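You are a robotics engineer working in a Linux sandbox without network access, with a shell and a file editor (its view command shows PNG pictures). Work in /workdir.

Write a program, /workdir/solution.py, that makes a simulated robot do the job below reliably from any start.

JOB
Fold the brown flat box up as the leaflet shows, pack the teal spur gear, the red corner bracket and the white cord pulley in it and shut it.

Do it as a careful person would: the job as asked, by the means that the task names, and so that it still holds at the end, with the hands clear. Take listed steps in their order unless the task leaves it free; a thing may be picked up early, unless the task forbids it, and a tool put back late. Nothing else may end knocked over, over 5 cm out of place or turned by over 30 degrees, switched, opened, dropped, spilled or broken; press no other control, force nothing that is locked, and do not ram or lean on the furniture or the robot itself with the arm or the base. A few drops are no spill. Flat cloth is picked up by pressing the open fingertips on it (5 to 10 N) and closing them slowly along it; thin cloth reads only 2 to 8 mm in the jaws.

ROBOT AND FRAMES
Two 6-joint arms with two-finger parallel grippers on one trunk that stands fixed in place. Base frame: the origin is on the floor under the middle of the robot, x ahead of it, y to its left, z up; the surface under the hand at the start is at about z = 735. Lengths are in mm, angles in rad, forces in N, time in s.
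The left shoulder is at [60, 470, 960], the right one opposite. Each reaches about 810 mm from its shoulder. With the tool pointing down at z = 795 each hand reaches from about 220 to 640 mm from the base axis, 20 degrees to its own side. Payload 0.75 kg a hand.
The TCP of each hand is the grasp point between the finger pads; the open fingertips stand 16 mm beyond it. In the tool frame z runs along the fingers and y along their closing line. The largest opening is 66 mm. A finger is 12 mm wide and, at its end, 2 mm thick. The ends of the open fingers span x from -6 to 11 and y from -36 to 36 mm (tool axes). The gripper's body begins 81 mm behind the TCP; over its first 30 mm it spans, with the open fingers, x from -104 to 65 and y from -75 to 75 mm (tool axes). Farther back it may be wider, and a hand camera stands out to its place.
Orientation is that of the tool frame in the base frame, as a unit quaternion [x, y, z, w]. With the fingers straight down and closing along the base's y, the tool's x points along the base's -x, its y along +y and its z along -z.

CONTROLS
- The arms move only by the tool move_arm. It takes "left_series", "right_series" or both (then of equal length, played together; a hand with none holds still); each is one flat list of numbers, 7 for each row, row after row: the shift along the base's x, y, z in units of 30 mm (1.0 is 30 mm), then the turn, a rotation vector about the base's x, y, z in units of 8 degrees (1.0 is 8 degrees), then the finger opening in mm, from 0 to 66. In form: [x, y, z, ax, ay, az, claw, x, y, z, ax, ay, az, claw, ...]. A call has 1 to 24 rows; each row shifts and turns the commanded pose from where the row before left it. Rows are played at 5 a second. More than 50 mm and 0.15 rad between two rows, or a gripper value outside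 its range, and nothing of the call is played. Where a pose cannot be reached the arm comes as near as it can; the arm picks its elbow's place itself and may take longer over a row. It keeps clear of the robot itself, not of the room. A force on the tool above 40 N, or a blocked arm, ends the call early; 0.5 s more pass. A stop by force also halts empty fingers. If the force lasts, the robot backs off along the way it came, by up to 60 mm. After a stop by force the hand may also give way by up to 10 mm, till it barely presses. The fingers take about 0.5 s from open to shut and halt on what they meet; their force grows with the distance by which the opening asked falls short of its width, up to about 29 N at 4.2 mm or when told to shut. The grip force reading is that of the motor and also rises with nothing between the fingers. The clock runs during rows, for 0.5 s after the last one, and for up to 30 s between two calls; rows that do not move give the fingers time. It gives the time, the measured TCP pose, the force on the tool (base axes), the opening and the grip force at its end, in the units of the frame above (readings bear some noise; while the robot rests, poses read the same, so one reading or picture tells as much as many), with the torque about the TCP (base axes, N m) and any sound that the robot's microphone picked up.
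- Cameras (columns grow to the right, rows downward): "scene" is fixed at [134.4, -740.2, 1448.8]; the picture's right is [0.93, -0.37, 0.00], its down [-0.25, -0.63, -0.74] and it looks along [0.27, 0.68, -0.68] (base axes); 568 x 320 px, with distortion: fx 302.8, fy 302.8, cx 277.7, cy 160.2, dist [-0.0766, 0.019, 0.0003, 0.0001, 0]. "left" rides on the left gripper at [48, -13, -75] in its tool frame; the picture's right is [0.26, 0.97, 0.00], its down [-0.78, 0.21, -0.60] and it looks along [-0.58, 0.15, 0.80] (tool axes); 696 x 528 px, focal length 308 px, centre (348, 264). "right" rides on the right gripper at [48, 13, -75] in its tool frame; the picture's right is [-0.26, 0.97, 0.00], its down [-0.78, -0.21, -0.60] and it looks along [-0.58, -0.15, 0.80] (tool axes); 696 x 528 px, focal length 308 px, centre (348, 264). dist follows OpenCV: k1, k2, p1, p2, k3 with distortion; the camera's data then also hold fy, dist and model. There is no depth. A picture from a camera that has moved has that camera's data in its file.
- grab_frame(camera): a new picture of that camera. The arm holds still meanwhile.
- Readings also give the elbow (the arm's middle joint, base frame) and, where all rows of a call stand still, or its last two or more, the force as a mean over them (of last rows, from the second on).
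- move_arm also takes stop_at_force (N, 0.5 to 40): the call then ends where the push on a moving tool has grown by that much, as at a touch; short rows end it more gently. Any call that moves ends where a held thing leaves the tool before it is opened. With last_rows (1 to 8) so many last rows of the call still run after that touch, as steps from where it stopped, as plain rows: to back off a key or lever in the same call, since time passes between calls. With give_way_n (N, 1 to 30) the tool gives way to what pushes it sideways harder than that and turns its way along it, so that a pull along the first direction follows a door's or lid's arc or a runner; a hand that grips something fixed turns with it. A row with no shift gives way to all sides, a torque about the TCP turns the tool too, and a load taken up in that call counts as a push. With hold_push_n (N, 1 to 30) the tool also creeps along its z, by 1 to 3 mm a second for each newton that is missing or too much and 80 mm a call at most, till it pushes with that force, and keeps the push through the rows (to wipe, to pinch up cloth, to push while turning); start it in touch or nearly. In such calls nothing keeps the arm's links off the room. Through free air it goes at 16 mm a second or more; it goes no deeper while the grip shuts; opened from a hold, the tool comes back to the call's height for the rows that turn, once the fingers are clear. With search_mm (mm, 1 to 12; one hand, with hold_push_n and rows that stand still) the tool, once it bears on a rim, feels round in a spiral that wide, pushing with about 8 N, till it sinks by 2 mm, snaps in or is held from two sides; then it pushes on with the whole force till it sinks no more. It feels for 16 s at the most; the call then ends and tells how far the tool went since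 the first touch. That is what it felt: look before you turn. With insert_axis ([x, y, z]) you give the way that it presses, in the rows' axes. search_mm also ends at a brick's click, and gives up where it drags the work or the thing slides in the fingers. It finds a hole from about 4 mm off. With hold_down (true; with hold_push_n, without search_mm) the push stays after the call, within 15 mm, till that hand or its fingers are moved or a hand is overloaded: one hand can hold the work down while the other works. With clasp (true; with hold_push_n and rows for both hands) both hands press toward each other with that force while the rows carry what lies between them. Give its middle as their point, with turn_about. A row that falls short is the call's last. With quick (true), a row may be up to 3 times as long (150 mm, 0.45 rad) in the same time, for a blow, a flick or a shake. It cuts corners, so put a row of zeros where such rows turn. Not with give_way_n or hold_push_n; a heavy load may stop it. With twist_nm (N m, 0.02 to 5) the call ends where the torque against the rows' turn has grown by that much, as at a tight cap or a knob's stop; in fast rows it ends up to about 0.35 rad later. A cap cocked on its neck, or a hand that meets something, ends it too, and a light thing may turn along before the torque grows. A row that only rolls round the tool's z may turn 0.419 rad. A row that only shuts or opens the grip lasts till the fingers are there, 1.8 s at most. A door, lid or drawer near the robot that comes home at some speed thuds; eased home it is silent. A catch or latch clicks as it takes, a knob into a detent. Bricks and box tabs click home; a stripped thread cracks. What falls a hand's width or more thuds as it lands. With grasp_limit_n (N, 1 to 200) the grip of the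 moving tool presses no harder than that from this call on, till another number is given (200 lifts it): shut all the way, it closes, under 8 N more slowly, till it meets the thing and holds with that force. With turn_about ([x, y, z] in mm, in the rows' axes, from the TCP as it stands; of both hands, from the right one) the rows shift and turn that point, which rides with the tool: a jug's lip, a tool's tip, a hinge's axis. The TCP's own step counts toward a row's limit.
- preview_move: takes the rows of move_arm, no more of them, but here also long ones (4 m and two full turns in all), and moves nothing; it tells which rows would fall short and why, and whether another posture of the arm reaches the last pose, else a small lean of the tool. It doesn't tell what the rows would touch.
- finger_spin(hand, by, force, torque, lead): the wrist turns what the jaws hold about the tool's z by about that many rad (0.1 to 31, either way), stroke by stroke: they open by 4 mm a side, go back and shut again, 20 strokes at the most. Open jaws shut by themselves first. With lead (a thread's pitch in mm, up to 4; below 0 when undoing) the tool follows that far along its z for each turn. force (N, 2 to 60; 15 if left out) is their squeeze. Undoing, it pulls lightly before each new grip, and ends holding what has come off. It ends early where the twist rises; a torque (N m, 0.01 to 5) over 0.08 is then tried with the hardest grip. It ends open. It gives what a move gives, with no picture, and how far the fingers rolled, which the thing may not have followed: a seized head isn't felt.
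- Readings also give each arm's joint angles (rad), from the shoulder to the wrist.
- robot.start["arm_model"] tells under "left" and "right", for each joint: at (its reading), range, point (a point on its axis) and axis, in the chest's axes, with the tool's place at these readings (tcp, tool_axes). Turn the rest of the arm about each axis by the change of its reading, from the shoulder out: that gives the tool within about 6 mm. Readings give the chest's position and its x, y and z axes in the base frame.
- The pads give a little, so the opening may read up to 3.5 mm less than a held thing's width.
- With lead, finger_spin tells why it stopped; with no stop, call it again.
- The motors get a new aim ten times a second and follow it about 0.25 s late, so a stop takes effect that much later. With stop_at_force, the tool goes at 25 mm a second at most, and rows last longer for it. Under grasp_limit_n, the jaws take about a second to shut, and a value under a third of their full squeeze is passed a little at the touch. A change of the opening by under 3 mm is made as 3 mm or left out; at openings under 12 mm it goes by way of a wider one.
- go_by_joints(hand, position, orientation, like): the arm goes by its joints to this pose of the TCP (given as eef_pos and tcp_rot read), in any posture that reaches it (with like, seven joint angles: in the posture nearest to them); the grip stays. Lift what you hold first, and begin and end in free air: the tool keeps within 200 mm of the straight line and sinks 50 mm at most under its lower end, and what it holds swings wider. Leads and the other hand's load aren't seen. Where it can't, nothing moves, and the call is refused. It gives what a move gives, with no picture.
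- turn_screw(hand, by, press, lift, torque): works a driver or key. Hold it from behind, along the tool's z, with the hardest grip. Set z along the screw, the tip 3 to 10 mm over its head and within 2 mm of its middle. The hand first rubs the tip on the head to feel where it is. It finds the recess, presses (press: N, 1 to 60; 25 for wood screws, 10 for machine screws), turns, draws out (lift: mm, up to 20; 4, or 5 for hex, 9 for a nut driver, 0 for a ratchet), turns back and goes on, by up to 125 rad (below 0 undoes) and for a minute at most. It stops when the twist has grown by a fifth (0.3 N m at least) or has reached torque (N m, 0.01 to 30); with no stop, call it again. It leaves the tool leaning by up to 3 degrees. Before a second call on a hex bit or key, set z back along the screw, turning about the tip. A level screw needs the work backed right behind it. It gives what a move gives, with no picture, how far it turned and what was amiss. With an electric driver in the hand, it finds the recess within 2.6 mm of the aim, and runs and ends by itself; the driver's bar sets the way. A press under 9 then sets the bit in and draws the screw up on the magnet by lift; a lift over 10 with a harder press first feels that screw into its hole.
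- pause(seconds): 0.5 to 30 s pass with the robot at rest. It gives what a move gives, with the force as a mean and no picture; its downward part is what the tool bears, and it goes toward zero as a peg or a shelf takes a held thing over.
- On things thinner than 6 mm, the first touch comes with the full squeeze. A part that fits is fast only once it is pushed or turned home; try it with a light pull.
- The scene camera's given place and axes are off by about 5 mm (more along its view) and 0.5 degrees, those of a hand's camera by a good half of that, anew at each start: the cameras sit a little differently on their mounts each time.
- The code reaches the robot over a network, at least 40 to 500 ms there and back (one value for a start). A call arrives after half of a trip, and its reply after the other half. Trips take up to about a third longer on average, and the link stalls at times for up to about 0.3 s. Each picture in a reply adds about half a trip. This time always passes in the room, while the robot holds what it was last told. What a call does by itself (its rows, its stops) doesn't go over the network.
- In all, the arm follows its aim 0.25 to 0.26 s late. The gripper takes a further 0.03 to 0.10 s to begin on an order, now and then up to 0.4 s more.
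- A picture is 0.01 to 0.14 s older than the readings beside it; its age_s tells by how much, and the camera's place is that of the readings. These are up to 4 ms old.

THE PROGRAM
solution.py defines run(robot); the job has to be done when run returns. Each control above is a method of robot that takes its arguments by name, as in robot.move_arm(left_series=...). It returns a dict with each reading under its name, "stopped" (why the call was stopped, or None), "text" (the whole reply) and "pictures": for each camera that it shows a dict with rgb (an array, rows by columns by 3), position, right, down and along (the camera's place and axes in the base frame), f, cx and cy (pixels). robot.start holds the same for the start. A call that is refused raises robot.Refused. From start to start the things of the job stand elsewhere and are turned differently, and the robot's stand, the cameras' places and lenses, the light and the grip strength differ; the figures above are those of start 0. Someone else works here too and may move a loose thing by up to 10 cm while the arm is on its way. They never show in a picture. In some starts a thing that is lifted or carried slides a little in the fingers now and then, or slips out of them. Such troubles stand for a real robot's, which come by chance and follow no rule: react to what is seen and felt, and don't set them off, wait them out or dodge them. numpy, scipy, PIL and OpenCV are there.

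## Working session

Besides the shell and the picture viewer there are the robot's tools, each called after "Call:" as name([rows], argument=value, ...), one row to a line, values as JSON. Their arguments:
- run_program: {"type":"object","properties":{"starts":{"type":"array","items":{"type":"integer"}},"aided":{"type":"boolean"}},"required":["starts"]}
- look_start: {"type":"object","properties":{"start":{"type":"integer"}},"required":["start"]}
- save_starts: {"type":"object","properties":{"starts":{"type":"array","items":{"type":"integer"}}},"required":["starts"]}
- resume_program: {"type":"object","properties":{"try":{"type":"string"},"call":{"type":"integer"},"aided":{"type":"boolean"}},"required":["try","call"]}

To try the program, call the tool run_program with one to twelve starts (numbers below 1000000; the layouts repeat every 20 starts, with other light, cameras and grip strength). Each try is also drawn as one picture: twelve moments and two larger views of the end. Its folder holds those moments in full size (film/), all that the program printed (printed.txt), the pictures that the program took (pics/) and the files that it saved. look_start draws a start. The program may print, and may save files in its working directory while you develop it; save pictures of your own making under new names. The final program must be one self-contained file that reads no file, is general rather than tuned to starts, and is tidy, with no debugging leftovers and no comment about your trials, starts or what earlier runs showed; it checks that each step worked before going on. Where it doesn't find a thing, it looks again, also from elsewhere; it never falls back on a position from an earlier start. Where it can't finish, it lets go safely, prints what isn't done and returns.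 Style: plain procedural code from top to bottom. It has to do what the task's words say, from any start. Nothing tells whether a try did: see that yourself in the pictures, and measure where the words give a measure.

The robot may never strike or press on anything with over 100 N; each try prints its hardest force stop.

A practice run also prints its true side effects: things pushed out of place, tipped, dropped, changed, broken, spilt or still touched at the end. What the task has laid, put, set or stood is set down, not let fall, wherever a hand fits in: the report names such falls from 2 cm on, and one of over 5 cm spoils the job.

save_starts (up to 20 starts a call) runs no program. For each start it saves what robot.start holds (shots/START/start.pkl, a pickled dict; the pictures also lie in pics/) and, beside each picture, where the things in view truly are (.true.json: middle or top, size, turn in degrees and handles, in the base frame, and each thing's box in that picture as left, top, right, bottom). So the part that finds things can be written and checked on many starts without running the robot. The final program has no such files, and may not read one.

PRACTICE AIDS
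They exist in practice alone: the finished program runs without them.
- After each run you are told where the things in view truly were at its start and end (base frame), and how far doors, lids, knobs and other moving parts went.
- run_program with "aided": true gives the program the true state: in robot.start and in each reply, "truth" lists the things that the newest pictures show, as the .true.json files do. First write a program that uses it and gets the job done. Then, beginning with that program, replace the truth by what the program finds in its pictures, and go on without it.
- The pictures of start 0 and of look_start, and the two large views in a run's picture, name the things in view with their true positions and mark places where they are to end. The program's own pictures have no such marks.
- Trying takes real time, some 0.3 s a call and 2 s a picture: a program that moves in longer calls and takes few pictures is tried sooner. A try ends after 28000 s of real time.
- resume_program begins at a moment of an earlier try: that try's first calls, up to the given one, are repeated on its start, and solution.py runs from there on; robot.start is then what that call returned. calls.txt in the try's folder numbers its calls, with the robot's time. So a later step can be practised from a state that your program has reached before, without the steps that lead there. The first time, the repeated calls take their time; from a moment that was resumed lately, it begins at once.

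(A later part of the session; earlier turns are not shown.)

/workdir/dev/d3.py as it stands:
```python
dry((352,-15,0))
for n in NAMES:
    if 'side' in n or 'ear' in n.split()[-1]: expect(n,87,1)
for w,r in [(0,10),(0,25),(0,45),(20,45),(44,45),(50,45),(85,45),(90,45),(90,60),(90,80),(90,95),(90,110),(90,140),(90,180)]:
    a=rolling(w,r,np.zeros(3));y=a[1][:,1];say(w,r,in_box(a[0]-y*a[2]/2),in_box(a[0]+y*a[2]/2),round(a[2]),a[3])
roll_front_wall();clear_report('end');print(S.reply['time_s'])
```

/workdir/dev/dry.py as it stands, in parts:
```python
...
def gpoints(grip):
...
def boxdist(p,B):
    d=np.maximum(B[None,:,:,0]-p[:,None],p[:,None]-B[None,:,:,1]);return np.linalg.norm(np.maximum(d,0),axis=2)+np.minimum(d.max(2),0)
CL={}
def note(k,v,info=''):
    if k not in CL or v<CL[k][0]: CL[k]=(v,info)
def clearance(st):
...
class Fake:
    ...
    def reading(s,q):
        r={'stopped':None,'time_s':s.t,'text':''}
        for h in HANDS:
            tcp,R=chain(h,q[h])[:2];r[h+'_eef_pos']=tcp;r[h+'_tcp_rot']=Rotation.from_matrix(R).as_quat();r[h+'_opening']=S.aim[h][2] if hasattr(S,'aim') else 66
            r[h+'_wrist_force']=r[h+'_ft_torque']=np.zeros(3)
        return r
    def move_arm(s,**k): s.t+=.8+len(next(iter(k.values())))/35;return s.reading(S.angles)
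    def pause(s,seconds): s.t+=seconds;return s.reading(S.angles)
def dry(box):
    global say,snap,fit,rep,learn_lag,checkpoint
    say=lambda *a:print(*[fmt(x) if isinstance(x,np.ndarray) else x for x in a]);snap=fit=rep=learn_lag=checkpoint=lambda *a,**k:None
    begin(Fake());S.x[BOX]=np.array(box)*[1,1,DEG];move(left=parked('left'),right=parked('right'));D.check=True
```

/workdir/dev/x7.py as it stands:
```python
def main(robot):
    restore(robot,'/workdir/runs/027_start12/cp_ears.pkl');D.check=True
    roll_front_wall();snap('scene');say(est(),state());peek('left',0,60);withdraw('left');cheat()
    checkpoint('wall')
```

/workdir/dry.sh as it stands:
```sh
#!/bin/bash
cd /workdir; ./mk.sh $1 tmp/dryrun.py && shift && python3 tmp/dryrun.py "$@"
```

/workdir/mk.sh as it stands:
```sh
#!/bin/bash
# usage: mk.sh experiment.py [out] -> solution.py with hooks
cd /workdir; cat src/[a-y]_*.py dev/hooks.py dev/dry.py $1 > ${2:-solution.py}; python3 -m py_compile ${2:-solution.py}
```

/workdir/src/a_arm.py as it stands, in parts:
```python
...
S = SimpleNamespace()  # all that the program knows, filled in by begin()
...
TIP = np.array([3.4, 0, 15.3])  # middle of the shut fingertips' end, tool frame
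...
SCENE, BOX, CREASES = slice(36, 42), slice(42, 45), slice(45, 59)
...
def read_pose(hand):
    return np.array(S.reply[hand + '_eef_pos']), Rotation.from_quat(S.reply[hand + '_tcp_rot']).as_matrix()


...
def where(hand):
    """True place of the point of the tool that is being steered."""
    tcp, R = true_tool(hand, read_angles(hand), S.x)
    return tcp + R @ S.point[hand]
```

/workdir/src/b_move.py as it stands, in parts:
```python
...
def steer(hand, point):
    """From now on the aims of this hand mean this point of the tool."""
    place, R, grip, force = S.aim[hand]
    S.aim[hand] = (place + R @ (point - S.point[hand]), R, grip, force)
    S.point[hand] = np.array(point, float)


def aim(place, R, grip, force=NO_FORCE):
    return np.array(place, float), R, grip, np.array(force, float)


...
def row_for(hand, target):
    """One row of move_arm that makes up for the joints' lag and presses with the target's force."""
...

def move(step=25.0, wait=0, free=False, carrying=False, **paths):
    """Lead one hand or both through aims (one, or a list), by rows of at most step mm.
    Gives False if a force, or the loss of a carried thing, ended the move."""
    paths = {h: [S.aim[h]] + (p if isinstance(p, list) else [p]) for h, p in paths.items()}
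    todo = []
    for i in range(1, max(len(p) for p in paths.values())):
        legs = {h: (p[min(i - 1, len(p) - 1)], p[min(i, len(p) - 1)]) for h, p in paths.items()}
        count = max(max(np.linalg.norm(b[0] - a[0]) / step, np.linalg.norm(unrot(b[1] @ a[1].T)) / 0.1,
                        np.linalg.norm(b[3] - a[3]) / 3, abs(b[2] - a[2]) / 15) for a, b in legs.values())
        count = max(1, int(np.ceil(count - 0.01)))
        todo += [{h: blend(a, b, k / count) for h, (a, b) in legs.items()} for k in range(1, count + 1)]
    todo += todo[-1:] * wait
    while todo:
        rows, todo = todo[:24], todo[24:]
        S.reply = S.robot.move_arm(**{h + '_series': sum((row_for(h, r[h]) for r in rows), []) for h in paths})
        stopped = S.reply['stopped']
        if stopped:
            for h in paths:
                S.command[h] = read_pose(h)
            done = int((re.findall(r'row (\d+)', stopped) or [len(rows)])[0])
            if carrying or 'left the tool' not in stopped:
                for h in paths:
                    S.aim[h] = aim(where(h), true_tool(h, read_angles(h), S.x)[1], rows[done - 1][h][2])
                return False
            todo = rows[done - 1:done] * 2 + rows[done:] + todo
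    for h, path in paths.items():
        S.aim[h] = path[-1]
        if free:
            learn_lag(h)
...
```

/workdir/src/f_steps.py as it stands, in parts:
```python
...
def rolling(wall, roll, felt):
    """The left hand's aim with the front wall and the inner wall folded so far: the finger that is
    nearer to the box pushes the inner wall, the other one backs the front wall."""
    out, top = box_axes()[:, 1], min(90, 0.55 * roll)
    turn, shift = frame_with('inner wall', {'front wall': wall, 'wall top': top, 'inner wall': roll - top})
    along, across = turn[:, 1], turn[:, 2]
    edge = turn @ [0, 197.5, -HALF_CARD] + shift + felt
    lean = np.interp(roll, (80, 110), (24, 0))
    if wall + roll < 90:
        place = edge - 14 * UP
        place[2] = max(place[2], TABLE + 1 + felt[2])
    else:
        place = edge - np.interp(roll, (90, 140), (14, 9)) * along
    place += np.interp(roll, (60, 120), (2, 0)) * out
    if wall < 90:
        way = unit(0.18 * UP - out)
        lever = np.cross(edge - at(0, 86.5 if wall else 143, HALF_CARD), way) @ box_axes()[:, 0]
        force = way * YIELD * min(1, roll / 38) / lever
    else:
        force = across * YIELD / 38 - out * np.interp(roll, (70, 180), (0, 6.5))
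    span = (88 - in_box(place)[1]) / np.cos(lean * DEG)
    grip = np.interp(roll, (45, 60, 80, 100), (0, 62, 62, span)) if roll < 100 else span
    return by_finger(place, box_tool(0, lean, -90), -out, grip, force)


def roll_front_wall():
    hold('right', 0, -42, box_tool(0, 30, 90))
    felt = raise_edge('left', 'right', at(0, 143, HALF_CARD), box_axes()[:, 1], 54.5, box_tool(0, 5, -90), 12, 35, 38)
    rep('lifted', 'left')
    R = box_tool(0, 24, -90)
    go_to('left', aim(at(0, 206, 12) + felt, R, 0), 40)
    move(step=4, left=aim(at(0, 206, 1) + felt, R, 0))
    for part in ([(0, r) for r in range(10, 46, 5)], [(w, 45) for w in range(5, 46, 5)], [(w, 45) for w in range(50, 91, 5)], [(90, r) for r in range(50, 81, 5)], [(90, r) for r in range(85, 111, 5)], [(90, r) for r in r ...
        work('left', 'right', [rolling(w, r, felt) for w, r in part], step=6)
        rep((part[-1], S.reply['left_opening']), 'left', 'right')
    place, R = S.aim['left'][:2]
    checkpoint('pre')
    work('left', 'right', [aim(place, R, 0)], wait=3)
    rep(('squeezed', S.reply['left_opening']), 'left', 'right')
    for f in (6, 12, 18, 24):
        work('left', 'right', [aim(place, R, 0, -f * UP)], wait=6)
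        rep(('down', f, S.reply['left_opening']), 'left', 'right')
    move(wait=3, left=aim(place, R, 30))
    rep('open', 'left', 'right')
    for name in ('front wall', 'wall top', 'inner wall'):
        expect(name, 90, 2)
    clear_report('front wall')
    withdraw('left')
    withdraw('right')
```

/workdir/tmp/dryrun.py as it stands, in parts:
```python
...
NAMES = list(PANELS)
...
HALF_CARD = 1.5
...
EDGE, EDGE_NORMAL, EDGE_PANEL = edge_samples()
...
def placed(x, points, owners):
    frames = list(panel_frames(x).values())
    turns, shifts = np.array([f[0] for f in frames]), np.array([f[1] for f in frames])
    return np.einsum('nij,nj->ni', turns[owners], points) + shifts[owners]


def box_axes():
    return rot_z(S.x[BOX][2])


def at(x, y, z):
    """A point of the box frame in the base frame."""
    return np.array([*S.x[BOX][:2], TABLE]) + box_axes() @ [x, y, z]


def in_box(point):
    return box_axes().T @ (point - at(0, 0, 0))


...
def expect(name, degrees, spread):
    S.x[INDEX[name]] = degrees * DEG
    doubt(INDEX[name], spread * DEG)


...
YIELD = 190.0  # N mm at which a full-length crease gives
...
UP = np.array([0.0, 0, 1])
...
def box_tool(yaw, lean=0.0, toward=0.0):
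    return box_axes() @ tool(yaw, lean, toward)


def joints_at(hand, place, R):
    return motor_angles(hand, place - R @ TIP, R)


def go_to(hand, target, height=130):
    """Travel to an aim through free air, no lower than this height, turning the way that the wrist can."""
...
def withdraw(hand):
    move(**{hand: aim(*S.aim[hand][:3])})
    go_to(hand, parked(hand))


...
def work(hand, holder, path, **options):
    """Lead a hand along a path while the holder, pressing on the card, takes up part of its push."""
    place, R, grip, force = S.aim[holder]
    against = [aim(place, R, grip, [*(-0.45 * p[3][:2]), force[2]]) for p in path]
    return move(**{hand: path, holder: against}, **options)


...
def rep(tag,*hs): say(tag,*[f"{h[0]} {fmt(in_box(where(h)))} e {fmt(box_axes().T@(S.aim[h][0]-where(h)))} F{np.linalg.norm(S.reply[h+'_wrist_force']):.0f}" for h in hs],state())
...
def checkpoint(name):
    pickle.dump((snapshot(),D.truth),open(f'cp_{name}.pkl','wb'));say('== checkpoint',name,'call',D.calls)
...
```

```bash
cd /workdir
python3 - <<'E'
p='src/b_move.py';s=open(p).read()
s=s.replace("def move(step=25.0, wait=0, free=False, carrying=False, **paths):","def move(step=25.0, wait=0, free=False, carrying=False, squeeze=200, **paths):")
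s=s.replace("""        S.reply = S.robot.move_arm(**{h + '_series': sum((row_for(h, r[h]) for r in rows), []) for h in paths})
""","""        series = {h + '_series': sum((row_for(h, r[h]) for r in rows), []) for h in paths}
        S.reply = S.robot.move_arm(grasp_limit_n=squeeze, **series)
""")
open(p,'w').write(s)
p='src/f_steps.py';s=open(p).read()
s=s.replace("place = edge - np.interp(roll, (90, 140), (14, 9)) * along","place = edge - np.interp(roll, (45, 70, 180), (14, 10, 20)) * along")
s=s.replace("force = across * YIELD / 38 -","force = (across - along * np.interp(roll, (60, 90), (0, 0.45))) * YIELD / 36 -")
s=s.replace("top = box_axes()[:, 1], min(90, 0.55 * roll)","top = box_axes()[:, 1], min(70, 0.6 * roll)")
s=s.replace("[(90, r) for r in range(85, 111, 5)], [(90, r) for r in range(115, 146, 5)], [(90, r) for r in range(150, 181, 5)]):","[(90, r) for r in range(85, 181, 5)]):")
s=s.replace("[rolling(w, r, felt) for w, r in part], step=6)","[rolling(w, r, felt) for w, r in part], step=8)")
a=s.index("    checkpoint('pre')");b=s.index("    move(wait=3, left=aim(place, R, 30))")
s=s[:a]+"""    checkpoint('pre')
    work('left', 'right', [aim(place, R, 0, 3 * UP)], wait=3, squeeze=14)
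    rep(('squeezed', S.reply['left_opening'], S.reply['left_grip_force']), 'left', 'right')
    for f in (6, 12, 18):
        work('left', 'right', [aim(place, R, 0, -f * UP)], wait=3, squeeze=14)
        rep(('down', f, S.reply['left_opening'], S.reply['left_grip_force']), 'left', 'right')
"""+s[b:]
open(p,'w').write(s)
p='dev/dry.py';s=open(p).read()
s=s.replace("def move_arm(s,**k): s.t+=.8+len(next(iter(k.values())))/35","def move_arm(s,grasp_limit_n=0,**k): s.t+=.8+len(next(iter(k.values())))/35")
s=s.replace("r[h+'_wrist_force']=","r[h+'_grip_force']=0;r[h+'_wrist_force']=")
open(p,'w').write(s)
E
./dry.sh dev/d3.py | tail -10; ./mk.sh dev/x7.py
```

```text
90 45 0.0,60.1,87.9 0.0,60.1,87.9 0 0.0,-3.7,-3.7
90 60 0.0,50.9,81.1 0.0,107.6,55.9 62 0.0,-2.6,-4.6
90 80 0.0,43.3,67.5 0.0,100.0,42.3 62 0.0,0.1,-5.5
90 95 0.0,42.7,56.3 0.0,91.8,45.9 50 0.0,1.3,-5.1
90 110 0.0,44.7,45.8 0.0,88.0,45.8 43 0.0,1.7,-4.1
90 140 0.0,56.4,31.1 0.0,88.0,31.1 32 0.0,1.4,-1.6
90 180 0.0,78.4,25.7 0.0,88.0,25.7 10 0.0,-1.2,2.4
CL front wall hands=21(lrail/rail)
CL end hands=33(rrail/rail)
67.99999999999999
```

Call:
resume_program(try="runs/027_start12", call=185, aided=true)

```text
start 12: the program ran to its end; ended at 470 s after 28 calls; force stops 0; side effects: none; picture: runs/031_start12/film.png
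truly, at the start (base frame, mm): brown flat box middle [406.0, -68.0, 736.0], turned 167.0 degrees; teal spur gear middle [505.0, 209.0, 743.0], turned -57.0 degrees; brown flat box inside top [405.0, -69.0, 738.0], turned 167.0 degrees; red corner bracket middle [608.0, 279.0, 743.0], turned 165.0 degrees; white cord pulley middle [377.0, 234.0, 743.0], turned 77.0 degrees; brown flat box right side middle [291.0, -41.0, 736.0], turned to 0.0 degrees (shut 90.0, open 0.0); brown flat box right front ear middle [316.0, 68.0, 736.0], turned to -0.0 degrees (shut 90.0, open 0.0); brown flat box front wall middle [431.0, 43.0, 736.0], turned to -0.0 degrees (shut 90.0, open 0.0); brown flat box right back ear middle [265.0, -151.0, 736.0], turned to 0.0 degrees (shut 90.0, open 0.0); brown flat box wall top middle [438.0, 72.0, 736.0], turned to -0.0 degrees (shut 90.0, open 0.0); brown flat box back wall middle [380.0, -178.0, 736.0], turned to -0.0 degrees (shut 90.0, open 0.0); brown flat box inner wall middle [444.0, 100.0, 736.0], turned to -0.0 degrees (shut 90.0, open 0.0); brown flat box left side middle [521.0, -94.0, 736.0], turned to 0.0 degrees (shut 90.0, open 0.0); brown flat box left front ear middle [546.0, 15.0, 736.0], turned to -0.0 degrees (shut 90.0, open 0.0); brown flat box left back ear middle [496.0, -204.0, 736.0], turned to 0.0 degrees (shut 90.0, open 0.0); brown flat box right lid wing middle [250.0, -263.0, 736.0], turned to 0.0 degrees (shut 90.0, open 0.0)
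truly, at the end (base frame, mm): brown flat box middle [363.0, -11.0, 737.0], turned 178.0 degrees; teal spur gear middle [505.0, 209.0, 743.0], turned -57.0 degrees; brown flat box inside top [363.0, -12.0, 738.0], turned 178.0 degrees; red corner bracket middle [608.0, 279.0, 743.0], turned 165.0 degrees; white cord pulley middle [377.0, 234.0, 743.0], turned 77.0 degrees; brown flat box right lid wing middle [250.0, -233.0, 737.0], turned to 0.1 degrees (shut 90.0, open 0.0); brown flat box lid flap middle [355.0, -335.0, 737.0], turned to 0.0 degrees (shut 90.0, open 0.0); brown flat box lid middle [358.0, -232.0, 736.0], turned to 0.0 degrees (shut 90.0, open 0.0); brown flat box right back ear middle [297.0, -94.0, 765.0], turned to 87.3 degrees (shut 90.0, open 0.0); brown flat box wall top middle [367.0, 109.0, 781.0], turned to 55.2 degrees (shut 90.0, open 0.0); brown flat box inner wall middle [366.0, 87.0, 800.0], turned to 36.4 degrees (shut 90.0, open 0.0); brown flat box back wall middle [360.0, -124.0, 736.0], turned to -0.0 degrees (shut 90.0, open 0.0); brown flat box left lid wing middle [465.0, -238.0, 737.0], turned to 0.1 degrees (shut 90.0, open 0.0); brown flat box right front ear middle [302.0, 76.0, 765.0], turned to 87.2 degrees (shut 90.0, open 0.0); brown flat box front wall middle [366.0, 93.0, 757.0], turned to 50.3 degrees (shut 90.0, open 0.0); brown flat box left back ear middle [424.0, -97.0, 764.0], turned to 86.8 degrees (shut 90.0, open 0.0)
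truly, parts that move: brown flat box right side turns from 90 (shut) to 0 (open) degrees: 0 at the start, 0 to 90.3 on the way, 86.4 at the end; brown flat box right front ear turns from 90 (shut) to 0 (open) degrees: -0 at the start, -0 to 92.1 on the way, 87.2 at the end; brown flat box front wall turns from 90 (shut) to 0 (open) degrees: -0 at the start, -0 to 90.5 on the way, 50.3 at the end; brown flat box right back ear turns from 90 (shut) to 0 (open) degrees: 0 at the start, 0 to 87.3 on the way, 87.3 at the end; brown flat box wall top turns from 90 (shut) to 0 (open) degrees: -0 at the start, -0.1 to 96.3 on the way, 55.2 at the end; brown flat box back wall turns from 90 (shut) to 0 (open) degrees: -0 at the start, -0.1 to -0 on the way, -0 at the end; brown flat box inner wall turns from 90 (shut) to 0 (open) degrees: -0 at the start, -0 to 64.7 on the way, 36.4 at the end; brown flat box left side turns from 90 (shut) to 0 (open) degrees: 0 at the start, 0 to 90.3 on the way, 87.8 at the end
```

```bash
cd /workdir; cat $(ls -d runs/* | tail -1)/dbg.txt | tail -16
```

```text
((0, 45), 0.0) l 3.1,190.7,26.9 e -3.1,-5.9,-0.9 F13 r 2.5,-41.2,4.5 e -2.5,-0.8,-0.5 F31 T[363,-12,-2 FS86 NS85 FFE87 FBE87 NFE87 NBE87 WT17 IW20]
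((45, 45), 0.0) l 2.8,129.0,84.6 e -2.8,0.6,-1.7 F10 r 2.5,-41.1,4.6 e -2.5,-0.9,-0.6 F30 T[363,-12,-2 FS86 NS85 FFE87 FBE87 NFE87 NBE87 FW40 WT33 IW24]
((90, 45), 0.0) l 0.2,57.6,87.8 e -0.2,2.5,0.3 F9 r 2.5,-41.0,4.6 e -2.5,-1.0,-0.6 F31 T[363,-12,-2 FS86 NS85 FFE91 FBE87 NFE92 NBE87 FW90 WT29 IW19]
((90, 80), 62.0) l -3.3,68.9,50.7 e 3.3,2.8,4.5 F8 r 2.7,-40.9,4.6 e -2.7,-1.1,-0.6 F31 T[363,-12,-2 FS86 NS85 FFE91 FBE87 NFE92 NBE87 FW88 WT62 IW25]
((90, 180), 18.4) l 1.8,81.0,27.5 e -1.8,2.2,-1.5 F16 r 2.6,-40.8,4.7 e -2.6,-1.2,-0.7 F32 T[363,-12,-2 FS90 NS90 FFE90 FBE87 NFE90 NBE87 FW89 WT96 IW64]
== checkpoint pre call 14
('squeezed', 18.6, 14.6) l 1.8,81.1,27.5 e -1.8,2.1,-1.5 F17 r 2.6,-40.7,4.7 e -2.6,-1.3,-0.7 F31 T[363,-12,-2 FS90 NS90 FFE90 FBE87 NFE90 NBE87 FW89 WT96 IW64]
('down', 6, 18.6, 15.2) l 1.7,81.3,27.6 e -1.7,1.9,-1.6 F3 r 2.5,-40.8,4.6 e -2.5,-1.2,-0.6 F30 T[363,-12,-2 FS90 NS90 FFE90 FBE87 NFE90 NBE87 FW89 WT96 IW64]
('down', 12, 18.6, 14.4) l 1.7,81.4,27.7 e -1.7,1.8,-1.8 F4 r 2.5,-40.7,4.6 e -2.5,-1.3,-0.6 F30 T[363,-12,-2 FS90 NS90 FFE90 FBE87 NFE90 NBE87 FW89 WT96 IW64]
('down', 18, 18.6, 14.6) l 1.8,81.4,27.7 e -1.8,1.8,-1.8 F15 r 2.6,-40.6,4.5 e -2.6,-1.4,-0.5 F31 T[363,-12,-2 FS90 NS90 FFE90 FBE87 NFE90 NBE87 FW89 WT96 IW65]
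open l 0.5,82.2,27.2 e -0.5,1.0,-1.3 F6 r 2.6,-40.5,4.6 e -2.6,-1.5,-0.6 F30 T[363,-12,-2 FS90 NS90 FFE90 FBE87 NFE90 NBE87 FW89 WT94 IW60]
CL front wall hands=21(lrail/rail)
E[365.4,-19.3,-2.0 FS86 NS85 FFE87 FBE87 NFE87 NBE87 FW90 WT90 IW90] T[363,-11,-2 FS88? NS86? FFE87? FBE87 NFE87 NBE87 FW50 WT55 IW36]
peek 1 T[363,-11,-2 FS88 NS86 FFE87 FBE87? NFE87 NBE87 FW50 WT55 IW36]
== checkpoint wall call 28
real 65 calls 28
```

```bash
cd /workdir
python3 - <<'E'
p='src/f_steps.py';s=open(p).read()
s=s.replace("place = edge - np.interp(roll, (45, 70, 180), (14, 10, 20)) * along","place = edge - 14 * along")
s=s.replace("min(70, 0.6 * roll)","min(90, 0.65 * roll)")
s=s.replace("range(85, 181, 5)","range(85, 156, 5)")
a=s.index("    checkpoint('pre')");b=s.index("    for name in ('front wall', 'wall top'")
s=s[:a]+"""    withdraw('right')
    checkpoint('pre')
    rock()
    rep('open', 'left', 'right')
"""+s[b:]
s=s.replace("    withdraw('left')\n    withdraw('right')\n","    withdraw('left')\n")
s=s.replace("def roll_front_wall():","""def rock():
    steer('left', TIP - [0, 0, 17])
    place = S.aim['left'][0]
    for lean in (0, 14, 0, 10, 20):
        move(wait=3, squeeze=18, left=aim(place, box_tool(0, lean, 90), 0, -6 * UP))
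        rep(('rock', lean, S.reply['left_opening'], S.reply['left_grip_force']), 'left')
    move(wait=3, left=aim(place, box_tool(0, 10, 90), 40))


def roll_front_wall():""")
s=s.replace("    place, R = S.aim['left'][:2]\n","")
open(p,'w').write(s)
E
./dry.sh dev/d3.py | tail -3; ./mk.sh dev/x7.py
```

```text
CL front wall hands=20(lrail/rail)
CL end
68.6
```

Call:
resume_program(try="runs/027_start12", call=185, aided=true)

```text
start 12: the program ran to its end; ended at 473 s after 31 calls; force stops 0; side effects: none; picture: runs/032_start12/film.png
truly, at the start (base frame, mm): brown flat box middle [406.0, -68.0, 736.0], turned 167.0 degrees; teal spur gear middle [505.0, 209.0, 743.0], turned -57.0 degrees; brown flat box inside top [405.0, -69.0, 738.0], turned 167.0 degrees; red corner bracket middle [608.0, 279.0, 743.0], turned 165.0 degrees; white cord pulley middle [377.0, 234.0, 743.0], turned 77.0 degrees; brown flat box right side middle [291.0, -41.0, 736.0], turned to 0.0 degrees (shut 90.0, open 0.0); brown flat box right front ear middle [316.0, 68.0, 736.0], turned to -0.0 degrees (shut 90.0, open 0.0); brown flat box front wall middle [431.0, 43.0, 736.0], turned to -0.0 degrees (shut 90.0, open 0.0); brown flat box right back ear middle [265.0, -151.0, 736.0], turned to 0.0 degrees (shut 90.0, open 0.0); brown flat box wall top middle [438.0, 72.0, 736.0], turned to -0.0 degrees (shut 90.0, open 0.0); brown flat box back wall middle [380.0, -178.0, 736.0], turned to -0.0 degrees (shut 90.0, open 0.0); brown flat box inner wall middle [444.0, 100.0, 736.0], turned to -0.0 degrees (shut 90.0, open 0.0); brown flat box left side middle [521.0, -94.0, 736.0], turned to 0.0 degrees (shut 90.0, open 0.0); brown flat box left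 front ear middle [546.0, 15.0, 736.0], turned to -0.0 degrees (shut 90.0, open 0.0); brown flat box left back ear middle [496.0, -204.0, 736.0], turned to 0.0 degrees (shut 90.0, open 0.0); brown flat box right lid wing middle [250.0, -263.0, 736.0], turned to 0.0 degrees (shut 90.0, open 0.0)
truly, at the end (base frame, mm): brown flat box middle [366.0, -20.0, 737.0], turned 178.0 degrees; teal spur gear middle [505.0, 209.0, 743.0], turned -57.0 degrees; brown flat box inside top [366.0, -21.0, 738.0], turned 178.0 degrees; red corner bracket middle [608.0, 279.0, 743.0], turned 165.0 degrees; white cord pulley middle [377.0, 234.0, 743.0], turned 77.0 degrees; brown flat box right lid wing middle [252.0, -241.0, 737.0], turned to 0.1 degrees (shut 90.0, open 0.0); brown flat box lid flap middle [357.0, -344.0, 737.0], turned to 0.0 degrees (shut 90.0, open 0.0); brown flat box lid middle [360.0, -241.0, 736.0], turned to 0.0 degrees (shut 90.0, open 0.0); brown flat box right back ear middle [300.0, -102.0, 765.0], turned to 87.0 degrees (shut 90.0, open 0.0); brown flat box back wall middle [363.0, -133.0, 737.0], turned to -0.0 degrees (shut 90.0, open 0.0); brown flat box wall top middle [370.0, 98.0, 782.0], turned to 57.4 degrees (shut 90.0, open 0.0); brown flat box left lid wing middle [467.0, -247.0, 737.0], turned to 0.1 degrees (shut 90.0, open 0.0); brown flat box inner wall middle [369.0, 75.0, 798.0], turned to 40.6 degrees (shut 90.0, open 0.0); brown flat box left back ear middle [427.0, -106.0, 764.0], turned to 86.5 degrees (shut 90.0, open 0.0); brown flat box right front ear middle [305.0, 67.0, 765.0], turned to 87.3 degrees (shut 90.0, open 0.0); brown flat box front wall middle [370.0, 83.0, 758.0], turned to 52.1 degrees (shut 90.0, open 0.0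)
truly, parts that move: brown flat box right side turns from 90 (shut) to 0 (open) degrees: 0 at the start, 0 to 90.4 on the way, 86.5 at the end; brown flat box right front ear turns from 90 (shut) to 0 (open) degrees: -0 at the start, -0 to 92.6 on the way, 87.3 at the end; brown flat box front wall turns from 90 (shut) to 0 (open) degrees: -0 at the start, -0 to 90.5 on the way, 52.1 at the end; brown flat box right back ear turns from 90 (shut) to 0 (open) degrees: 0 at the start, 0 to 87.3 on the way, 87 at the end; brown flat box wall top turns from 90 (shut) to 0 (open) degrees: -0 at the start, -0.1 to 97.8 on the way, 57.4 at the end; brown flat box back wall turns from 90 (shut) to 0 (open) degrees: -0 at the start, -0.1 to 1.9 on the way, -0 at the end; brown flat box inner wall turns from 90 (shut) to 0 (open) degrees: -0 at the start, -0 to 73.6 on the way, 40.6 at the end; brown flat box left side turns from 90 (shut) to 0 (open) degrees: 0 at the start, 0 to 90.4 on the way, 87.8 at the end
```

```bash
cd /workdir; cat $(ls -d runs/* | tail -1)/dbg.txt | tail -16
```

```text
((90, 80), 62.0) l -3.4,70.6,50.2 e 3.4,3.8,4.1 F10 r 2.3,-41.1,4.5 e -2.3,-0.9,-0.5 F32 T[363,-12,-2 FS86 NS85 FFE91 FBE87 NFE93 NBE87 FW89 WT63 IW24]
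  ! 14 stopped in row 15 (left hand): the held thing left the tool; the commanded pose is now the measured one stopped in row 15 (left hand): the held thing left the tool; the commanded pose is now the measured one
((90, 155), 25.8) l 3.2,77.0,24.6 e -3.2,-1.8,-3.0 F4 r 3.0,-40.7,4.6 e -3.0,-1.3,-0.6 F32 T[363,-12,-2 FS90 NS90 FFE91 FBE87 NFE91 NBE87 FW90 WT98 IW53]
  ! 17 stopped in row 1 (left hand): the held thing left the tool; the commanded pose is now the measured one stopped in row 1 (left hand): the held thing left the tool; the commanded pose is now the measured one
== checkpoint pre call 18
('rock', 0, 20.6, 16.5) l 6.3,76.7,41.3 e -6.3,-1.5,-2.7 F8 T[365,-15,-2 FS90 NS90 FFE90 FBE87 NFE90 NBE87 FW90 WT97 IW62]
('rock', 14, 23.2, 18.2) l 7.2,68.9,47.5 e -7.2,6.3,-8.9 F9 T[366,-18,-2 tilt2 FS90 NS90 FFE90 FBE87 NFE90 NBE87 FW90 WT94 IW65 BW2]
('rock', 0, 18.4, 15.5) l 4.8,74.0,44.3 e -4.8,1.2,-5.7 F10 T[365,-19,-1 FS90 NS90 FFE90 FBE87 NFE90 NBE87 FW89 WT94 IW67]
('rock', 10, 20.2, 18.1) l 6.6,70.5,45.1 e -6.6,4.7,-6.5 F7 T[366,-20,-2 FS90 NS89 FFE90 FBE87 NFE90 NBE87 FW90 WT88 IW73]
('rock', 20, 24.4, 18.9) l 7.1,68.7,46.6 e -7.1,6.6,-8.0 F12 T[367,-20,-2 FS90 NS89 FFE92 FBE87 NFE92 NBE87 FW90 WT88 IW74]
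open l 5.9,69.7,49.5 e -5.9,5.5,-10.8 F16 r -82.2,-288.3,228.6 e -3.0,-5.6,-3.6 F5 T[367,-14,-2 FS89 NS89 FFE89 FBE87 NFE89 NBE87 FW87 WT80 IW56]
CL front wall lbend=70 hands=20(lrail/rail)
E[365.4,-19.3,-2.0 FS86 NS85 FFE87 FBE87 NFE87 NBE87 FW90 WT90 IW90] T[366,-20,-2 FS89? NS89? FFE89? FBE86 NFE87 NBE87 FW52 WT57 IW41]
peek 1 T[366,-20,-2 FS88 NS86 FFE87 FBE86? NFE87 NBE87 FW52 WT57 IW41]
== checkpoint wall call 31
real 83 calls 31
```

```bash
cd /workdir; python3 - <<'E'
p='src/b_move.py';s=open(p).read()
a=s.index("            for h in paths:\n                S.command[h] = read_pose(h)");b=s.index("            if carrying or")
s=s[:a]+"""            done = int((re.findall(r'row (\\d+)', stopped) or [len(rows)])[0])
            for h in paths:  # the command is now where the arm was at the stop, a little back along its way
                tcp, R = read_pose(h)
                S.command[h] = (tcp + 0.7 * (rows[max(0, done - 3)][h][0] - rows[done - 1][h][0]), R)
                S.lag_cov[h] = S.lag_cov[h] + np.diag(np.r_[[5] * 3, [10] * 3, [0] * 9] ** 2)
"""+s[b:]
open(p,'w').write(s)
p='src/f_steps.py';s=open(p).read()
s=s.replace("place = edge - 14 * along","place = edge - np.interp(roll, (90, 155), (14, 3)) * along")
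s=s.replace("force = (across - along * np.interp(roll, (60, 90), (0, 0.45))) * YIELD / 36 - out * np.interp(roll, (70, 180), (0, 6.5))","force = across * YIELD / 38 - out * np.interp(roll, (70, 155), (0, 8)) - UP * np.interp(roll, (100, 155), (0, 4))")
a=s.index("def rock():");b=s.index("def roll_front_wall")
s=s[:a]+'''def rock():
    place, R, grip, force = S.aim['left']
    move(wait=2, left=aim(place, R, grip, force - 6 * UP))
    rep(('low', S.reply['left_opening'], S.reply['left_grip_force']), 'left')
    place = at(0, 83, in_box(where('left'))[2])
    move(wait=4, left=aim(place, R, 0))
    rep(('shut', S.reply['left_opening'], S.reply['left_grip_force']), 'left')
    move(wait=4, left=aim(place, R, 0))
    rep(('shut', S.reply['left_opening'], S.reply['left_grip_force']), 'left')
    move(wait=4, squeeze=8, left=aim(place, R, 0, -3 * UP))
    rep(('light', S.reply['left_opening'], S.reply['left_grip_force']), 'left')
    withdraw('right')
    steer('left', TIP - [0, 0, 25])
    place = S.aim['left'][0]
    for lean in (8, 16):
        move(wait=3, squeeze=8, left=aim(place, box_tool(0, lean, 90), 0, -6 * UP))
        rep(('rock', lean, S.reply['left_opening'], S.reply['left_grip_force']), 'left')
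    move(wait=3, left=aim(place, box_tool(0, 5, 90), 40))


'''+s[b:]
s=s.replace("    withdraw('right')\n    checkpoint('pre')","    checkpoint('pre')")
open(p,'w').write(s)
E
./dry.sh dev/d3.py | tail -6; ./mk.sh dev/x7.py
```

```text
90 110 0.0,41.6,44.2 0.0,88.0,44.2 46 0.0,-2.1,-5.4
90 140 0.0,49.1,20.5 0.0,88.0,20.5 39 0.0,-2.8,-6.1
90 180 0.0,78.0,6.3 0.0,88.0,6.3 10 0.0,-3.0,-4.0
CL front wall hands=16(rrail/rail)
CL end
70.6
```

Call:
resume_program(try="runs/027_start12", call=185, aided=true)

```text
start 12: the program ran to its end; ended at 476 s after 32 calls; force stops 0; side effects: none; picture: runs/033_start12/film.png
truly, at the start (base frame, mm): brown flat box middle [406.0, -68.0, 736.0], turned 167.0 degrees; teal spur gear middle [505.0, 209.0, 743.0], turned -57.0 degrees; brown flat box inside top [405.0, -69.0, 738.0], turned 167.0 degrees; red corner bracket middle [608.0, 279.0, 743.0], turned 165.0 degrees; white cord pulley middle [377.0, 234.0, 743.0], turned 77.0 degrees; brown flat box right side middle [291.0, -41.0, 736.0], turned to 0.0 degrees (shut 90.0, open 0.0); brown flat box right front ear middle [316.0, 68.0, 736.0], turned to -0.0 degrees (shut 90.0, open 0.0); brown flat box front wall middle [431.0, 43.0, 736.0], turned to -0.0 degrees (shut 90.0, open 0.0); brown flat box right back ear middle [265.0, -151.0, 736.0], turned to 0.0 degrees (shut 90.0, open 0.0); brown flat box wall top middle [438.0, 72.0, 736.0], turned to -0.0 degrees (shut 90.0, open 0.0); brown flat box back wall middle [380.0, -178.0, 736.0], turned to -0.0 degrees (shut 90.0, open 0.0); brown flat box inner wall middle [444.0, 100.0, 736.0], turned to -0.0 degrees (shut 90.0, open 0.0); brown flat box left side middle [521.0, -94.0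, 736.0], turned to 0.0 degrees (shut 90.0, open 0.0); brown flat box left front ear middle [546.0, 15.0, 736.0], turned to -0.0 degrees (shut 90.0, open 0.0); brown flat box left back ear middle [496.0, -204.0, 736.0], turned to 0.0 degrees (shut 90.0, open 0.0); brown flat box right lid wing middle [250.0, -263.0, 736.0], turned to 0.0 degrees (shut 90.0, open 0.0)
truly, at the end (base frame, mm): brown flat box middle [340.0, 55.0, 737.0], turned 175.0 degrees; teal spur gear middle [505.0, 209.0, 743.0], turned -57.0 degrees; brown flat box inside top [340.0, 53.0, 738.0], turned 175.0 degrees; red corner bracket middle [608.0, 279.0, 743.0], turned 165.0 degrees; white cord pulley middle [377.0, 234.0, 743.0], turned 77.0 degrees; brown flat box lid flap middle [314.0, -269.0, 737.0], turned to 0.6 degrees (shut 90.0, open 0.0); brown flat box lid middle [322.0, -166.0, 737.0], turned to -0.1 degrees (shut 90.0, open 0.0); brown flat box wall top middle [350.0, 175.0, 781.0], turned to 40.1 degrees (shut 90.0, open 0.0); brown flat box inner wall middle [348.0, 151.0, 795.0], turned to 64.7 degrees (shut 90.0, open 0.0); brown flat box right lid wing middle [214.0, -161.0, 737.0], turned to 0.2 degrees (shut 90.0, open 0.0); brown flat box left lid wing middle [429.0, -178.0, 737.0], turned to 0.1 degrees (shut 90.0, open 0.0); brown flat box left front ear middle [410.0, 134.0, 764.0], turned to 86.7 degrees (shut 90.0, open 0.0); brown flat box back wall middle [331.0, -58.0, 737.0], turned to 0.0 degrees (shut 90.0, open 0.0); brown flat box right back ear middle [269.0, -25.0, 765.0], turned to 86.4 degrees (shut 90.0, open 0.0); brown flat box right side middle [247.0, 62.0, 763.0], turned to 86.2 degrees (shut 90.0, open 0.0); brown flat box left back ear middle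 [396.0, -36.0, 764.0], turned to 85.9 degrees (shut 90.0, open 0.0)
truly, parts that move: brown flat box right side turns from 90 (shut) to 0 (open) degrees: 0 at the start, 0 to 88.7 on the way, 86.2 at the end; brown flat box right front ear turns from 90 (shut) to 0 (open) degrees: -0 at the start, -0 to 93.3 on the way, 86.9 at the end; brown flat box front wall turns from 90 (shut) to 0 (open) degrees: -0 at the start, -0 to 90.5 on the way, 49.9 at the end; brown flat box right back ear turns from 90 (shut) to 0 (open) degrees: 0 at the start, 0 to 87.3 on the way, 86.4 at the end; brown flat box wall top turns from 90 (shut) to 0 (open) degrees: -0 at the start, -0.1 to 75.4 on the way, 40.1 at the end; brown flat box back wall turns from 90 (shut) to 0 (open) degrees: -0 at the start, -4.2 to 0.5 on the way, 0 at the end; brown flat box inner wall turns from 90 (shut) to 0 (open) degrees: -0 at the start, -0 to 110.2 on the way, 64.7 at the end; brown flat box left side turns from 90 (shut) to 0 (open) degrees: 0 at the start, 0 to 88.7 on the way, 87.5 at the end
```

```bash
cd /workdir; cat $(ls -d runs/* | tail -1)/dbg.txt | tail -18
```

```text
((90, 80), 61.8) l -4.1,68.4,52.5 e 4.1,5.9,1.6 F9 r 2.2,-40.7,4.6 e -2.2,-1.3,-0.6 F30 T[363,-12,-2 FS86 NS85 FFE92 FBE87 NFE93 NBE87 FW89 WT59 IW24]
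  ! 14 stopped in row 15 (left hand): the held thing left the tool; the commanded pose is now the measured one stopped in row 15 (left hand): the held thing left the tool; the commanded pose is now the measured one
((90, 155), 29.8) l -0.0,75.8,4.3 e 0.0,-2.8,7.3 F3 r 2.8,-40.3,4.7 e -2.8,-1.7,-0.7 F34 T[363,-11,-2 FS88 NS88 FFE90 FBE87 NFE90 NBE87 FW88 WT75 IW81]
== checkpoint pre call 15
('low', 29.6, 2.8) l -0.0,75.9,3.6 e 0.0,-3.0,8.0 F9 T[363,-11,-2 FS88 NS88 FFE90 FBE87 NFE90 NBE87 FW88 WT75 IW81]
('shut', 8.4, 20.5) l 1.0,86.0,3.5 e -1.0,-3.0,0.1 F12 T[364,-11,-2 FS88 NS88 FFE90 FBE87 NFE90 NBE87 FW90 WT71 IW109]
('shut', 8.4, 20.6) l 1.4,86.2,3.5 e -1.4,-3.2,0.1 F11 T[364,-11,-2 FS88 NS88 FFE90 FBE87 NFE90 NBE87 FW90 WT71 IW109]
('light', 8.4, 20.8) l 1.9,86.4,3.7 e -1.9,-3.4,-0.1 F7 T[364,-11,-2 FS88 NS88 FFE90 FBE87 NFE90 NBE87 FW90 WT71 IW109]
('rock', 8, 9.6, 9.9) l 6.8,83.5,29.3 e -6.8,-0.5,-0.7 F13 T[370,-11,-1 FS88 NS88 FFE90 FBE87 NFE90 NBE87 FW90 WT70 IW110]
('rock', 16, 15.6, 10.1) l 8.1,81.9,31.5 e -8.1,1.1,-2.9 F13 T[371,-13,-2 FS88 NS88 FFE90 FBE87 NFE90 NBE87 FW90 WT70 IW110]
open l 6.0,80.9,35.6 e -6.0,2.1,-7.1 F13 r -82.0,-289.6,227.6 e -3.2,-4.2,-2.6 F6 T[370,-2,-2 FS88 NS88 FFE89 FBE86 NFE89 NBE87 FW86 WT50 IW87]
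CL front wall hands=16(lrail/rail)
  ! 26 stopped in row 6 (left hand): the held thing left the tool; the commanded pose is now the measured one stopped in row 6 (left hand): the held thing left the tool; the commanded pose is now the measured one
  ! 27 None heard: thud
E[365.4,-19.3,-2.0 FS86 NS85 FFE87 FBE87 NFE87 NBE87 FW90 WT90 IW90] T[340,55,-5 FS89? NS86 FFE87 FBE86? NFE87 NBE86 FW50 WT40 IW65]
peek 1 T[340,55,-5 FS88 NS86 FFE87 FBE86 NFE87? NBE86 FW50 WT40 IW65]
== checkpoint wall call 32
real 76 calls 32
```

```bash
cd /workdir
cat >> dev/dry.py <<'E'
def margin(st,fingers=()):
    "worst normalised margin of a static two-hand pose; st: hand->(tip,R,grip)"
    CL.clear();clearance({h:(joints_at(h,p,R),g) for h,(p,R,g) in st.items()})
    for h in fingers:
        p,R,g=st[h];B=gpoints(g)[2];E=(placed(S.x,EDGE,EDGE_PANEL)-(p-R@TIP))@R;k=[i for i,n in enumerate(gpoints(g)[3]) if n[0]=='f' and n[1]!='0'];note('fing',boxdist(E,B[k]).min())
    lim=dict(lbend=65,rbend=65,lq4=35,rq4=35,llim=0,rlim=0,plate=5,table=0,card=0,hands=5,fing=-8)
    return min(v-lim[k] for k,(v,i) in CL.items()),{k:(round(v),i) for k,(v,i) in CL.items() if v-lim[k]<30}
E
cat > dev/d4.py <<'E'
dry((352,-15,0))
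for n in NAMES:
    if 'side' in n or 'ear' in n.split()[-1] or n in('front wall','wall top','inner wall'): expect(n,90,1)
res=[]
for lx,rx in ((0,-60),(25,-55),(25,-70)):
  for yaw in range(-120,121,30):
    for lean in (15,25,30):
        for tw in (0,30,60,90):
            m=margin({'left':(at(lx,83,4),box_tool(0),10),'right':(at(rx,82,57),box_tool(yaw,lean,tw),0)})
            res.append((round(m[0]),lx,rx,yaw,lean,tw,m[1]))
for r in sorted(res,key=lambda r:-r[0])[:14]: print(r)
print()
for r in sorted([r for r in res if r[4]<=15],key=lambda r:-r[0])[:4]: print(r)
for r in sorted([r for r in res if r[1]==0],key=lambda r:-r[0])[:4]: print(r)
E
./dry.sh dev/d4.py
```

```text
(11, 25, -70, 60, 30, 30, {'plate': (16, 'rrail'), 'hands': (20, 'rf2-1/cam')})
(10, 25, -70, -60, 25, 0, {'plate': (15, 'rrail'), 'rbend': (86, ''), 'rlim': (29, ''), 'hands': (18, 'rf21/cam')})
(10, 25, -70, -30, 25, 30, {'plate': (19, 'rcam'), 'hands': (15, 'rf21/cam')})
(10, 25, -70, 60, 25, 0, {'plate': (15, 'rrail'), 'rbend': (81, ''), 'rlim': (27, ''), 'hands': (18, 'rf2-1/cam')})
(10, 25, -70, 60, 25, 30, {'plate': (24, 'rrail'), 'hands': (15, 'rf2-1/cam')})
(10, 25, -70, 90, 25, 0, {'plate': (15, 'rrail'), 'rbend': (81, ''), 'rlim': (26, ''), 'hands': (27, 'lcam/f1-1')})
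(10, 25, -70, 90, 25, 30, {'plate': (15, 'rrail'), 'hands': (23, 'lcam/f3-1')})
(10, 25, -70, 120, 25, 30, {'plate': (15, 'rrail'), 'hands': (19, 'rf2-1/cam')})
(9, 25, -70, -60, 25, 30, {'plate': (15, 'rrail'), 'hands': (14, 'rf21/cam')})
(9, 25, -70, 0, 30, 30, {'plate': (14, 'rcam'), 'hands': (14, 'rd405/motor')})
(8, 25, -55, 90, 30, 30, {'plate': (14, 'rrail'), 'hands': (13, 'lcam/f1-1')})
(8, 25, -70, -120, 25, 0, {'plate': (13, 'rrail'), 'rbend': (86, ''), 'rlim': (29, ''), 'hands': (23, 'rf21/cam')})
(8, 25, -70, -30, 25, 0, {'plate': (13, 'rcam'), 'rbend': (85, ''), 'rlim': (28, ''), 'hands': (16, 'rd405/motor')})
(8, 25, -70, 90, 30, 60, {'plate': (19, 'rrail'), 'rq4': (43, ''), 'hands': (14, 'lcam/f3-1')})

(7, 25, -70, -90, 15, 0, {'plate': (34, 'rrail'), 'rbend': (78, ''), 'rlim': (7, ''), 'hands': (15, 'lcam/f31')})
(7, 25, -70, -90, 15, 30, {'plate': (34, 'rrail'), 'rlim': (9, ''), 'hands': (12, 'lcam/f31')})
(7, 25, -70, 90, 15, 0, {'plate': (34, 'rrail'), 'rbend': (72, ''), 'rlim': (24, ''), 'hands': (15, 'rf3-1/cam')})
(7, 25, -70, 90, 15, 30, {'plate': (35, 'rrail'), 'rbend': (92, ''), 'hands': (12, 'lcam/f3-1')})
(-9, 0, -60, 90, 30, 0, {'plate': (6, 'rrail'), 'rbend': (83, ''), 'rlim': (26, ''), 'hands': (-4, 'lcam/f1-1')})
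(-11, 0, -60, -90, 30, 30, {'plate': (9, 'rrail'), 'rlim': (-3, ''), 'hands': (-6, 'rf21/cam')})
(-12, 0, -60, -120, 30, 0, {'plate': (4, 'rrail'), 'rbend': (88, ''), 'rlim': (28, ''), 'hands': (-7, 'rf21/cam')})
(-12, 0, -60, -90, 30, 0, {'plate': (6, 'rrail'), 'rbend': (88, ''), 'rlim': (-12, ''), 'hands': (-4, 'lcam/f11')})
```

```bash
cd /workdir; python3 - <<'E'
p='src/f_steps.py';s=open(p).read()
s=s.replace("edge = turn @ [0, 197.5, -HALF_CARD]","edge = turn @ [45, 197.5, -HALF_CARD]")
s=s.replace("at(0, 206, 12)","at(45, 206, 12)").replace("at(0, 206, 1)","at(45, 206, 1)")
s=s.replace("edge = turn @ [45, 197.5,","edge = turn @ [45, 197.5,")
s=s.replace("box_tool(0, 24, -90)\n    go_to('left', aim(at(45, 206","box_tool(0, 24, -90)\n    go_to('left', aim(at(45, 208").replace("at(45, 206, 1)","at(45, 208, 1)")
s=s.replace("(14, 3)","(14, 5)")
a=s.index("def rock():");b=s.index("def roll_front_wall")
s=s[:a]+'''def rock():
    place, R, grip, force = S.aim['left']
    place = at(45, 83, 9)
    move(wait=4, left=aim(place, R, 0))
    rep(('shut', S.reply['left_opening'], S.reply['left_grip_force']), 'left')
    S.x[BOX][:2] += box_axes()[:2, 1] * (in_box(where('left'))[1] - 83)
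    move(wait=4, squeeze=8, left=aim(at(45, 83, in_box(where('left'))[2]), R, 0, -3 * UP))
    rep(('light', S.reply['left_opening'], S.reply['left_grip_force']), 'left')
    checkpoint('shut')
    move(right=aim(*S.aim['right'][:3]))
    R = box_tool(90, 22, 35)
    move(right=[aim(at(-10, -60, 75), S.aim['right'][1], 0), aim(at(-62, -70, 85), R, 0)])
    move(free=True, right=[aim(at(-62, 78, 75), R, 0), aim(at(-62, 78, 66), R, 0)])
    for f in (0, 4, 8, 12, 16, 20, 24):
        move(step=4, wait=2, right=aim(at(-62, 78, 57), R, 0, -f * UP))
        rep(('press', f, S.reply['left_opening'], S.reply['left_grip_force']), 'left', 'right')
    move(wait=3, left=aim(place, S.aim['left'][1], 40))
    rep('open', 'left', 'right')
    move(left=aim(at(45, 83, 80), S.aim['left'][1], 40))
    withdraw('left')
    rep('gone', 'left', 'right')
    withdraw('right')


'''+s[b:]
s=s.replace("    checkpoint('pre')\n","")
open(p,'w').write(s)
E
./dry.sh dev/d3.py | tail -3; ./mk.sh dev/x7.py
```

```text
CL front wall hands=3(rrail/cam)
CL end
87.79999999999997
```

Call:
resume_program(try="runs/027_start12", call=185, aided=true)

```text
start 12: the program ran to its end; ended at 489 s after 40 calls; force stops 0; side effects: none; picture: runs/034_start12/film.png
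truly, at the start (base frame, mm): brown flat box middle [406.0, -68.0, 736.0], turned 167.0 degrees; teal spur gear middle [505.0, 209.0, 743.0], turned -57.0 degrees; brown flat box inside top [405.0, -69.0, 738.0], turned 167.0 degrees; red corner bracket middle [608.0, 279.0, 743.0], turned 165.0 degrees; white cord pulley middle [377.0, 234.0, 743.0], turned 77.0 degrees; brown flat box right side middle [291.0, -41.0, 736.0], turned to 0.0 degrees (shut 90.0, open 0.0); brown flat box right front ear middle [316.0, 68.0, 736.0], turned to -0.0 degrees (shut 90.0, open 0.0); brown flat box front wall middle [431.0, 43.0, 736.0], turned to -0.0 degrees (shut 90.0, open 0.0); brown flat box right back ear middle [265.0, -151.0, 736.0], turned to 0.0 degrees (shut 90.0, open 0.0); brown flat box wall top middle [438.0, 72.0, 736.0], turned to -0.0 degrees (shut 90.0, open 0.0); brown flat box back wall middle [380.0, -178.0, 736.0], turned to -0.0 degrees (shut 90.0, open 0.0); brown flat box inner wall middle [444.0, 100.0, 736.0], turned to -0.0 degrees (shut 90.0, open 0.0); brown flat box left side middle [521.0, -94.0, 736.0], turned to 0.0 degrees (shut 90.0, open 0.0); brown flat box left front ear middle [546.0, 15.0, 736.0], turned to -0.0 degrees (shut 90.0, open 0.0); brown flat box left back ear middle [496.0, -204.0, 736.0], turned to 0.0 degrees (shut 90.0, open 0.0); brown flat box right lid wing middle [250.0, -263.0, 736.0], turned to 0.0 degrees (shut 90.0, open 0.0)
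truly, at the end (base frame, mm): brown flat box middle [369.0, -9.0, 737.0], turned 178.0 degrees; teal spur gear middle [505.0, 209.0, 743.0], turned -57.0 degrees; brown flat box inside top [369.0, -10.0, 738.0], turned 178.0 degrees; red corner bracket middle [608.0, 279.0, 743.0], turned 165.0 degrees; white cord pulley middle [377.0, 234.0, 743.0], turned 77.0 degrees; brown flat box right lid wing middle [252.0, -228.0, 737.0], turned to 0.1 degrees (shut 90.0, open 0.0); brown flat box lid flap middle [355.0, -333.0, 737.0], turned to 0.0 degrees (shut 90.0, open 0.0); brown flat box lid middle [359.0, -230.0, 736.0], turned to 0.0 degrees (shut 90.0, open 0.0); brown flat box right back ear middle [303.0, -90.0, 763.0], turned to 87.2 degrees (shut 90.0, open 0.0); brown flat box back wall middle [364.0, -122.0, 737.0], turned to -0.0 degrees (shut 90.0, open 0.0); brown flat box left lid wing middle [467.0, -238.0, 737.0], turned to 0.1 degrees (shut 90.0, open 0.0); brown flat box wall top middle [372.0, 75.0, 789.0], turned to 94.6 degrees (shut 90.0, open 0.0); brown flat box left back ear middle [427.0, -96.0, 763.0], turned to 86.8 degrees (shut 90.0, open 0.0); brown flat box front wall middle [372.0, 78.0, 763.0], turned to 89.5 degrees (shut 90.0, open 0.0); brown flat box inner wall middle [372.0, 71.0, 763.0], turned to 84.6 degrees (shut 90.0, open 0.0); brown flat box right side middle [277.0, -5.0, 763.0], turned to 89.8 degrees (shut 90.0, open 0.0)
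truly, parts that move: brown flat box right side turns from 90 (shut) to 0 (open) degrees: 0 at the start, 0 to 90.3 on the way, 89.8 at the end; brown flat box right front ear turns from 90 (shut) to 0 (open) degrees: -0 at the start, -0 to 93.7 on the way, 89.6 at the end; brown flat box front wall turns from 90 (shut) to 0 (open) degrees: -0 at the start, -0 to 90.5 on the way, 89.5 at the end; brown flat box right back ear turns from 90 (shut) to 0 (open) degrees: 0 at the start, 0 to 87.3 on the way, 87.2 at the end; brown flat box wall top turns from 90 (shut) to 0 (open) degrees: -0 at the start, -0.1 to 97.7 on the way, 94.6 at the end; brown flat box back wall turns from 90 (shut) to 0 (open) degrees: -0 at the start, -1.6 to -0 on the way, -0 at the end; brown flat box inner wall turns from 90 (shut) to 0 (open) degrees: -0 at the start, -0 to 109.4 on the way, 84.6 at the end; brown flat box left side turns from 90 (shut) to 0 (open) degrees: 0 at the start, 0 to 90.3 on the way, 89.8 at the end
```

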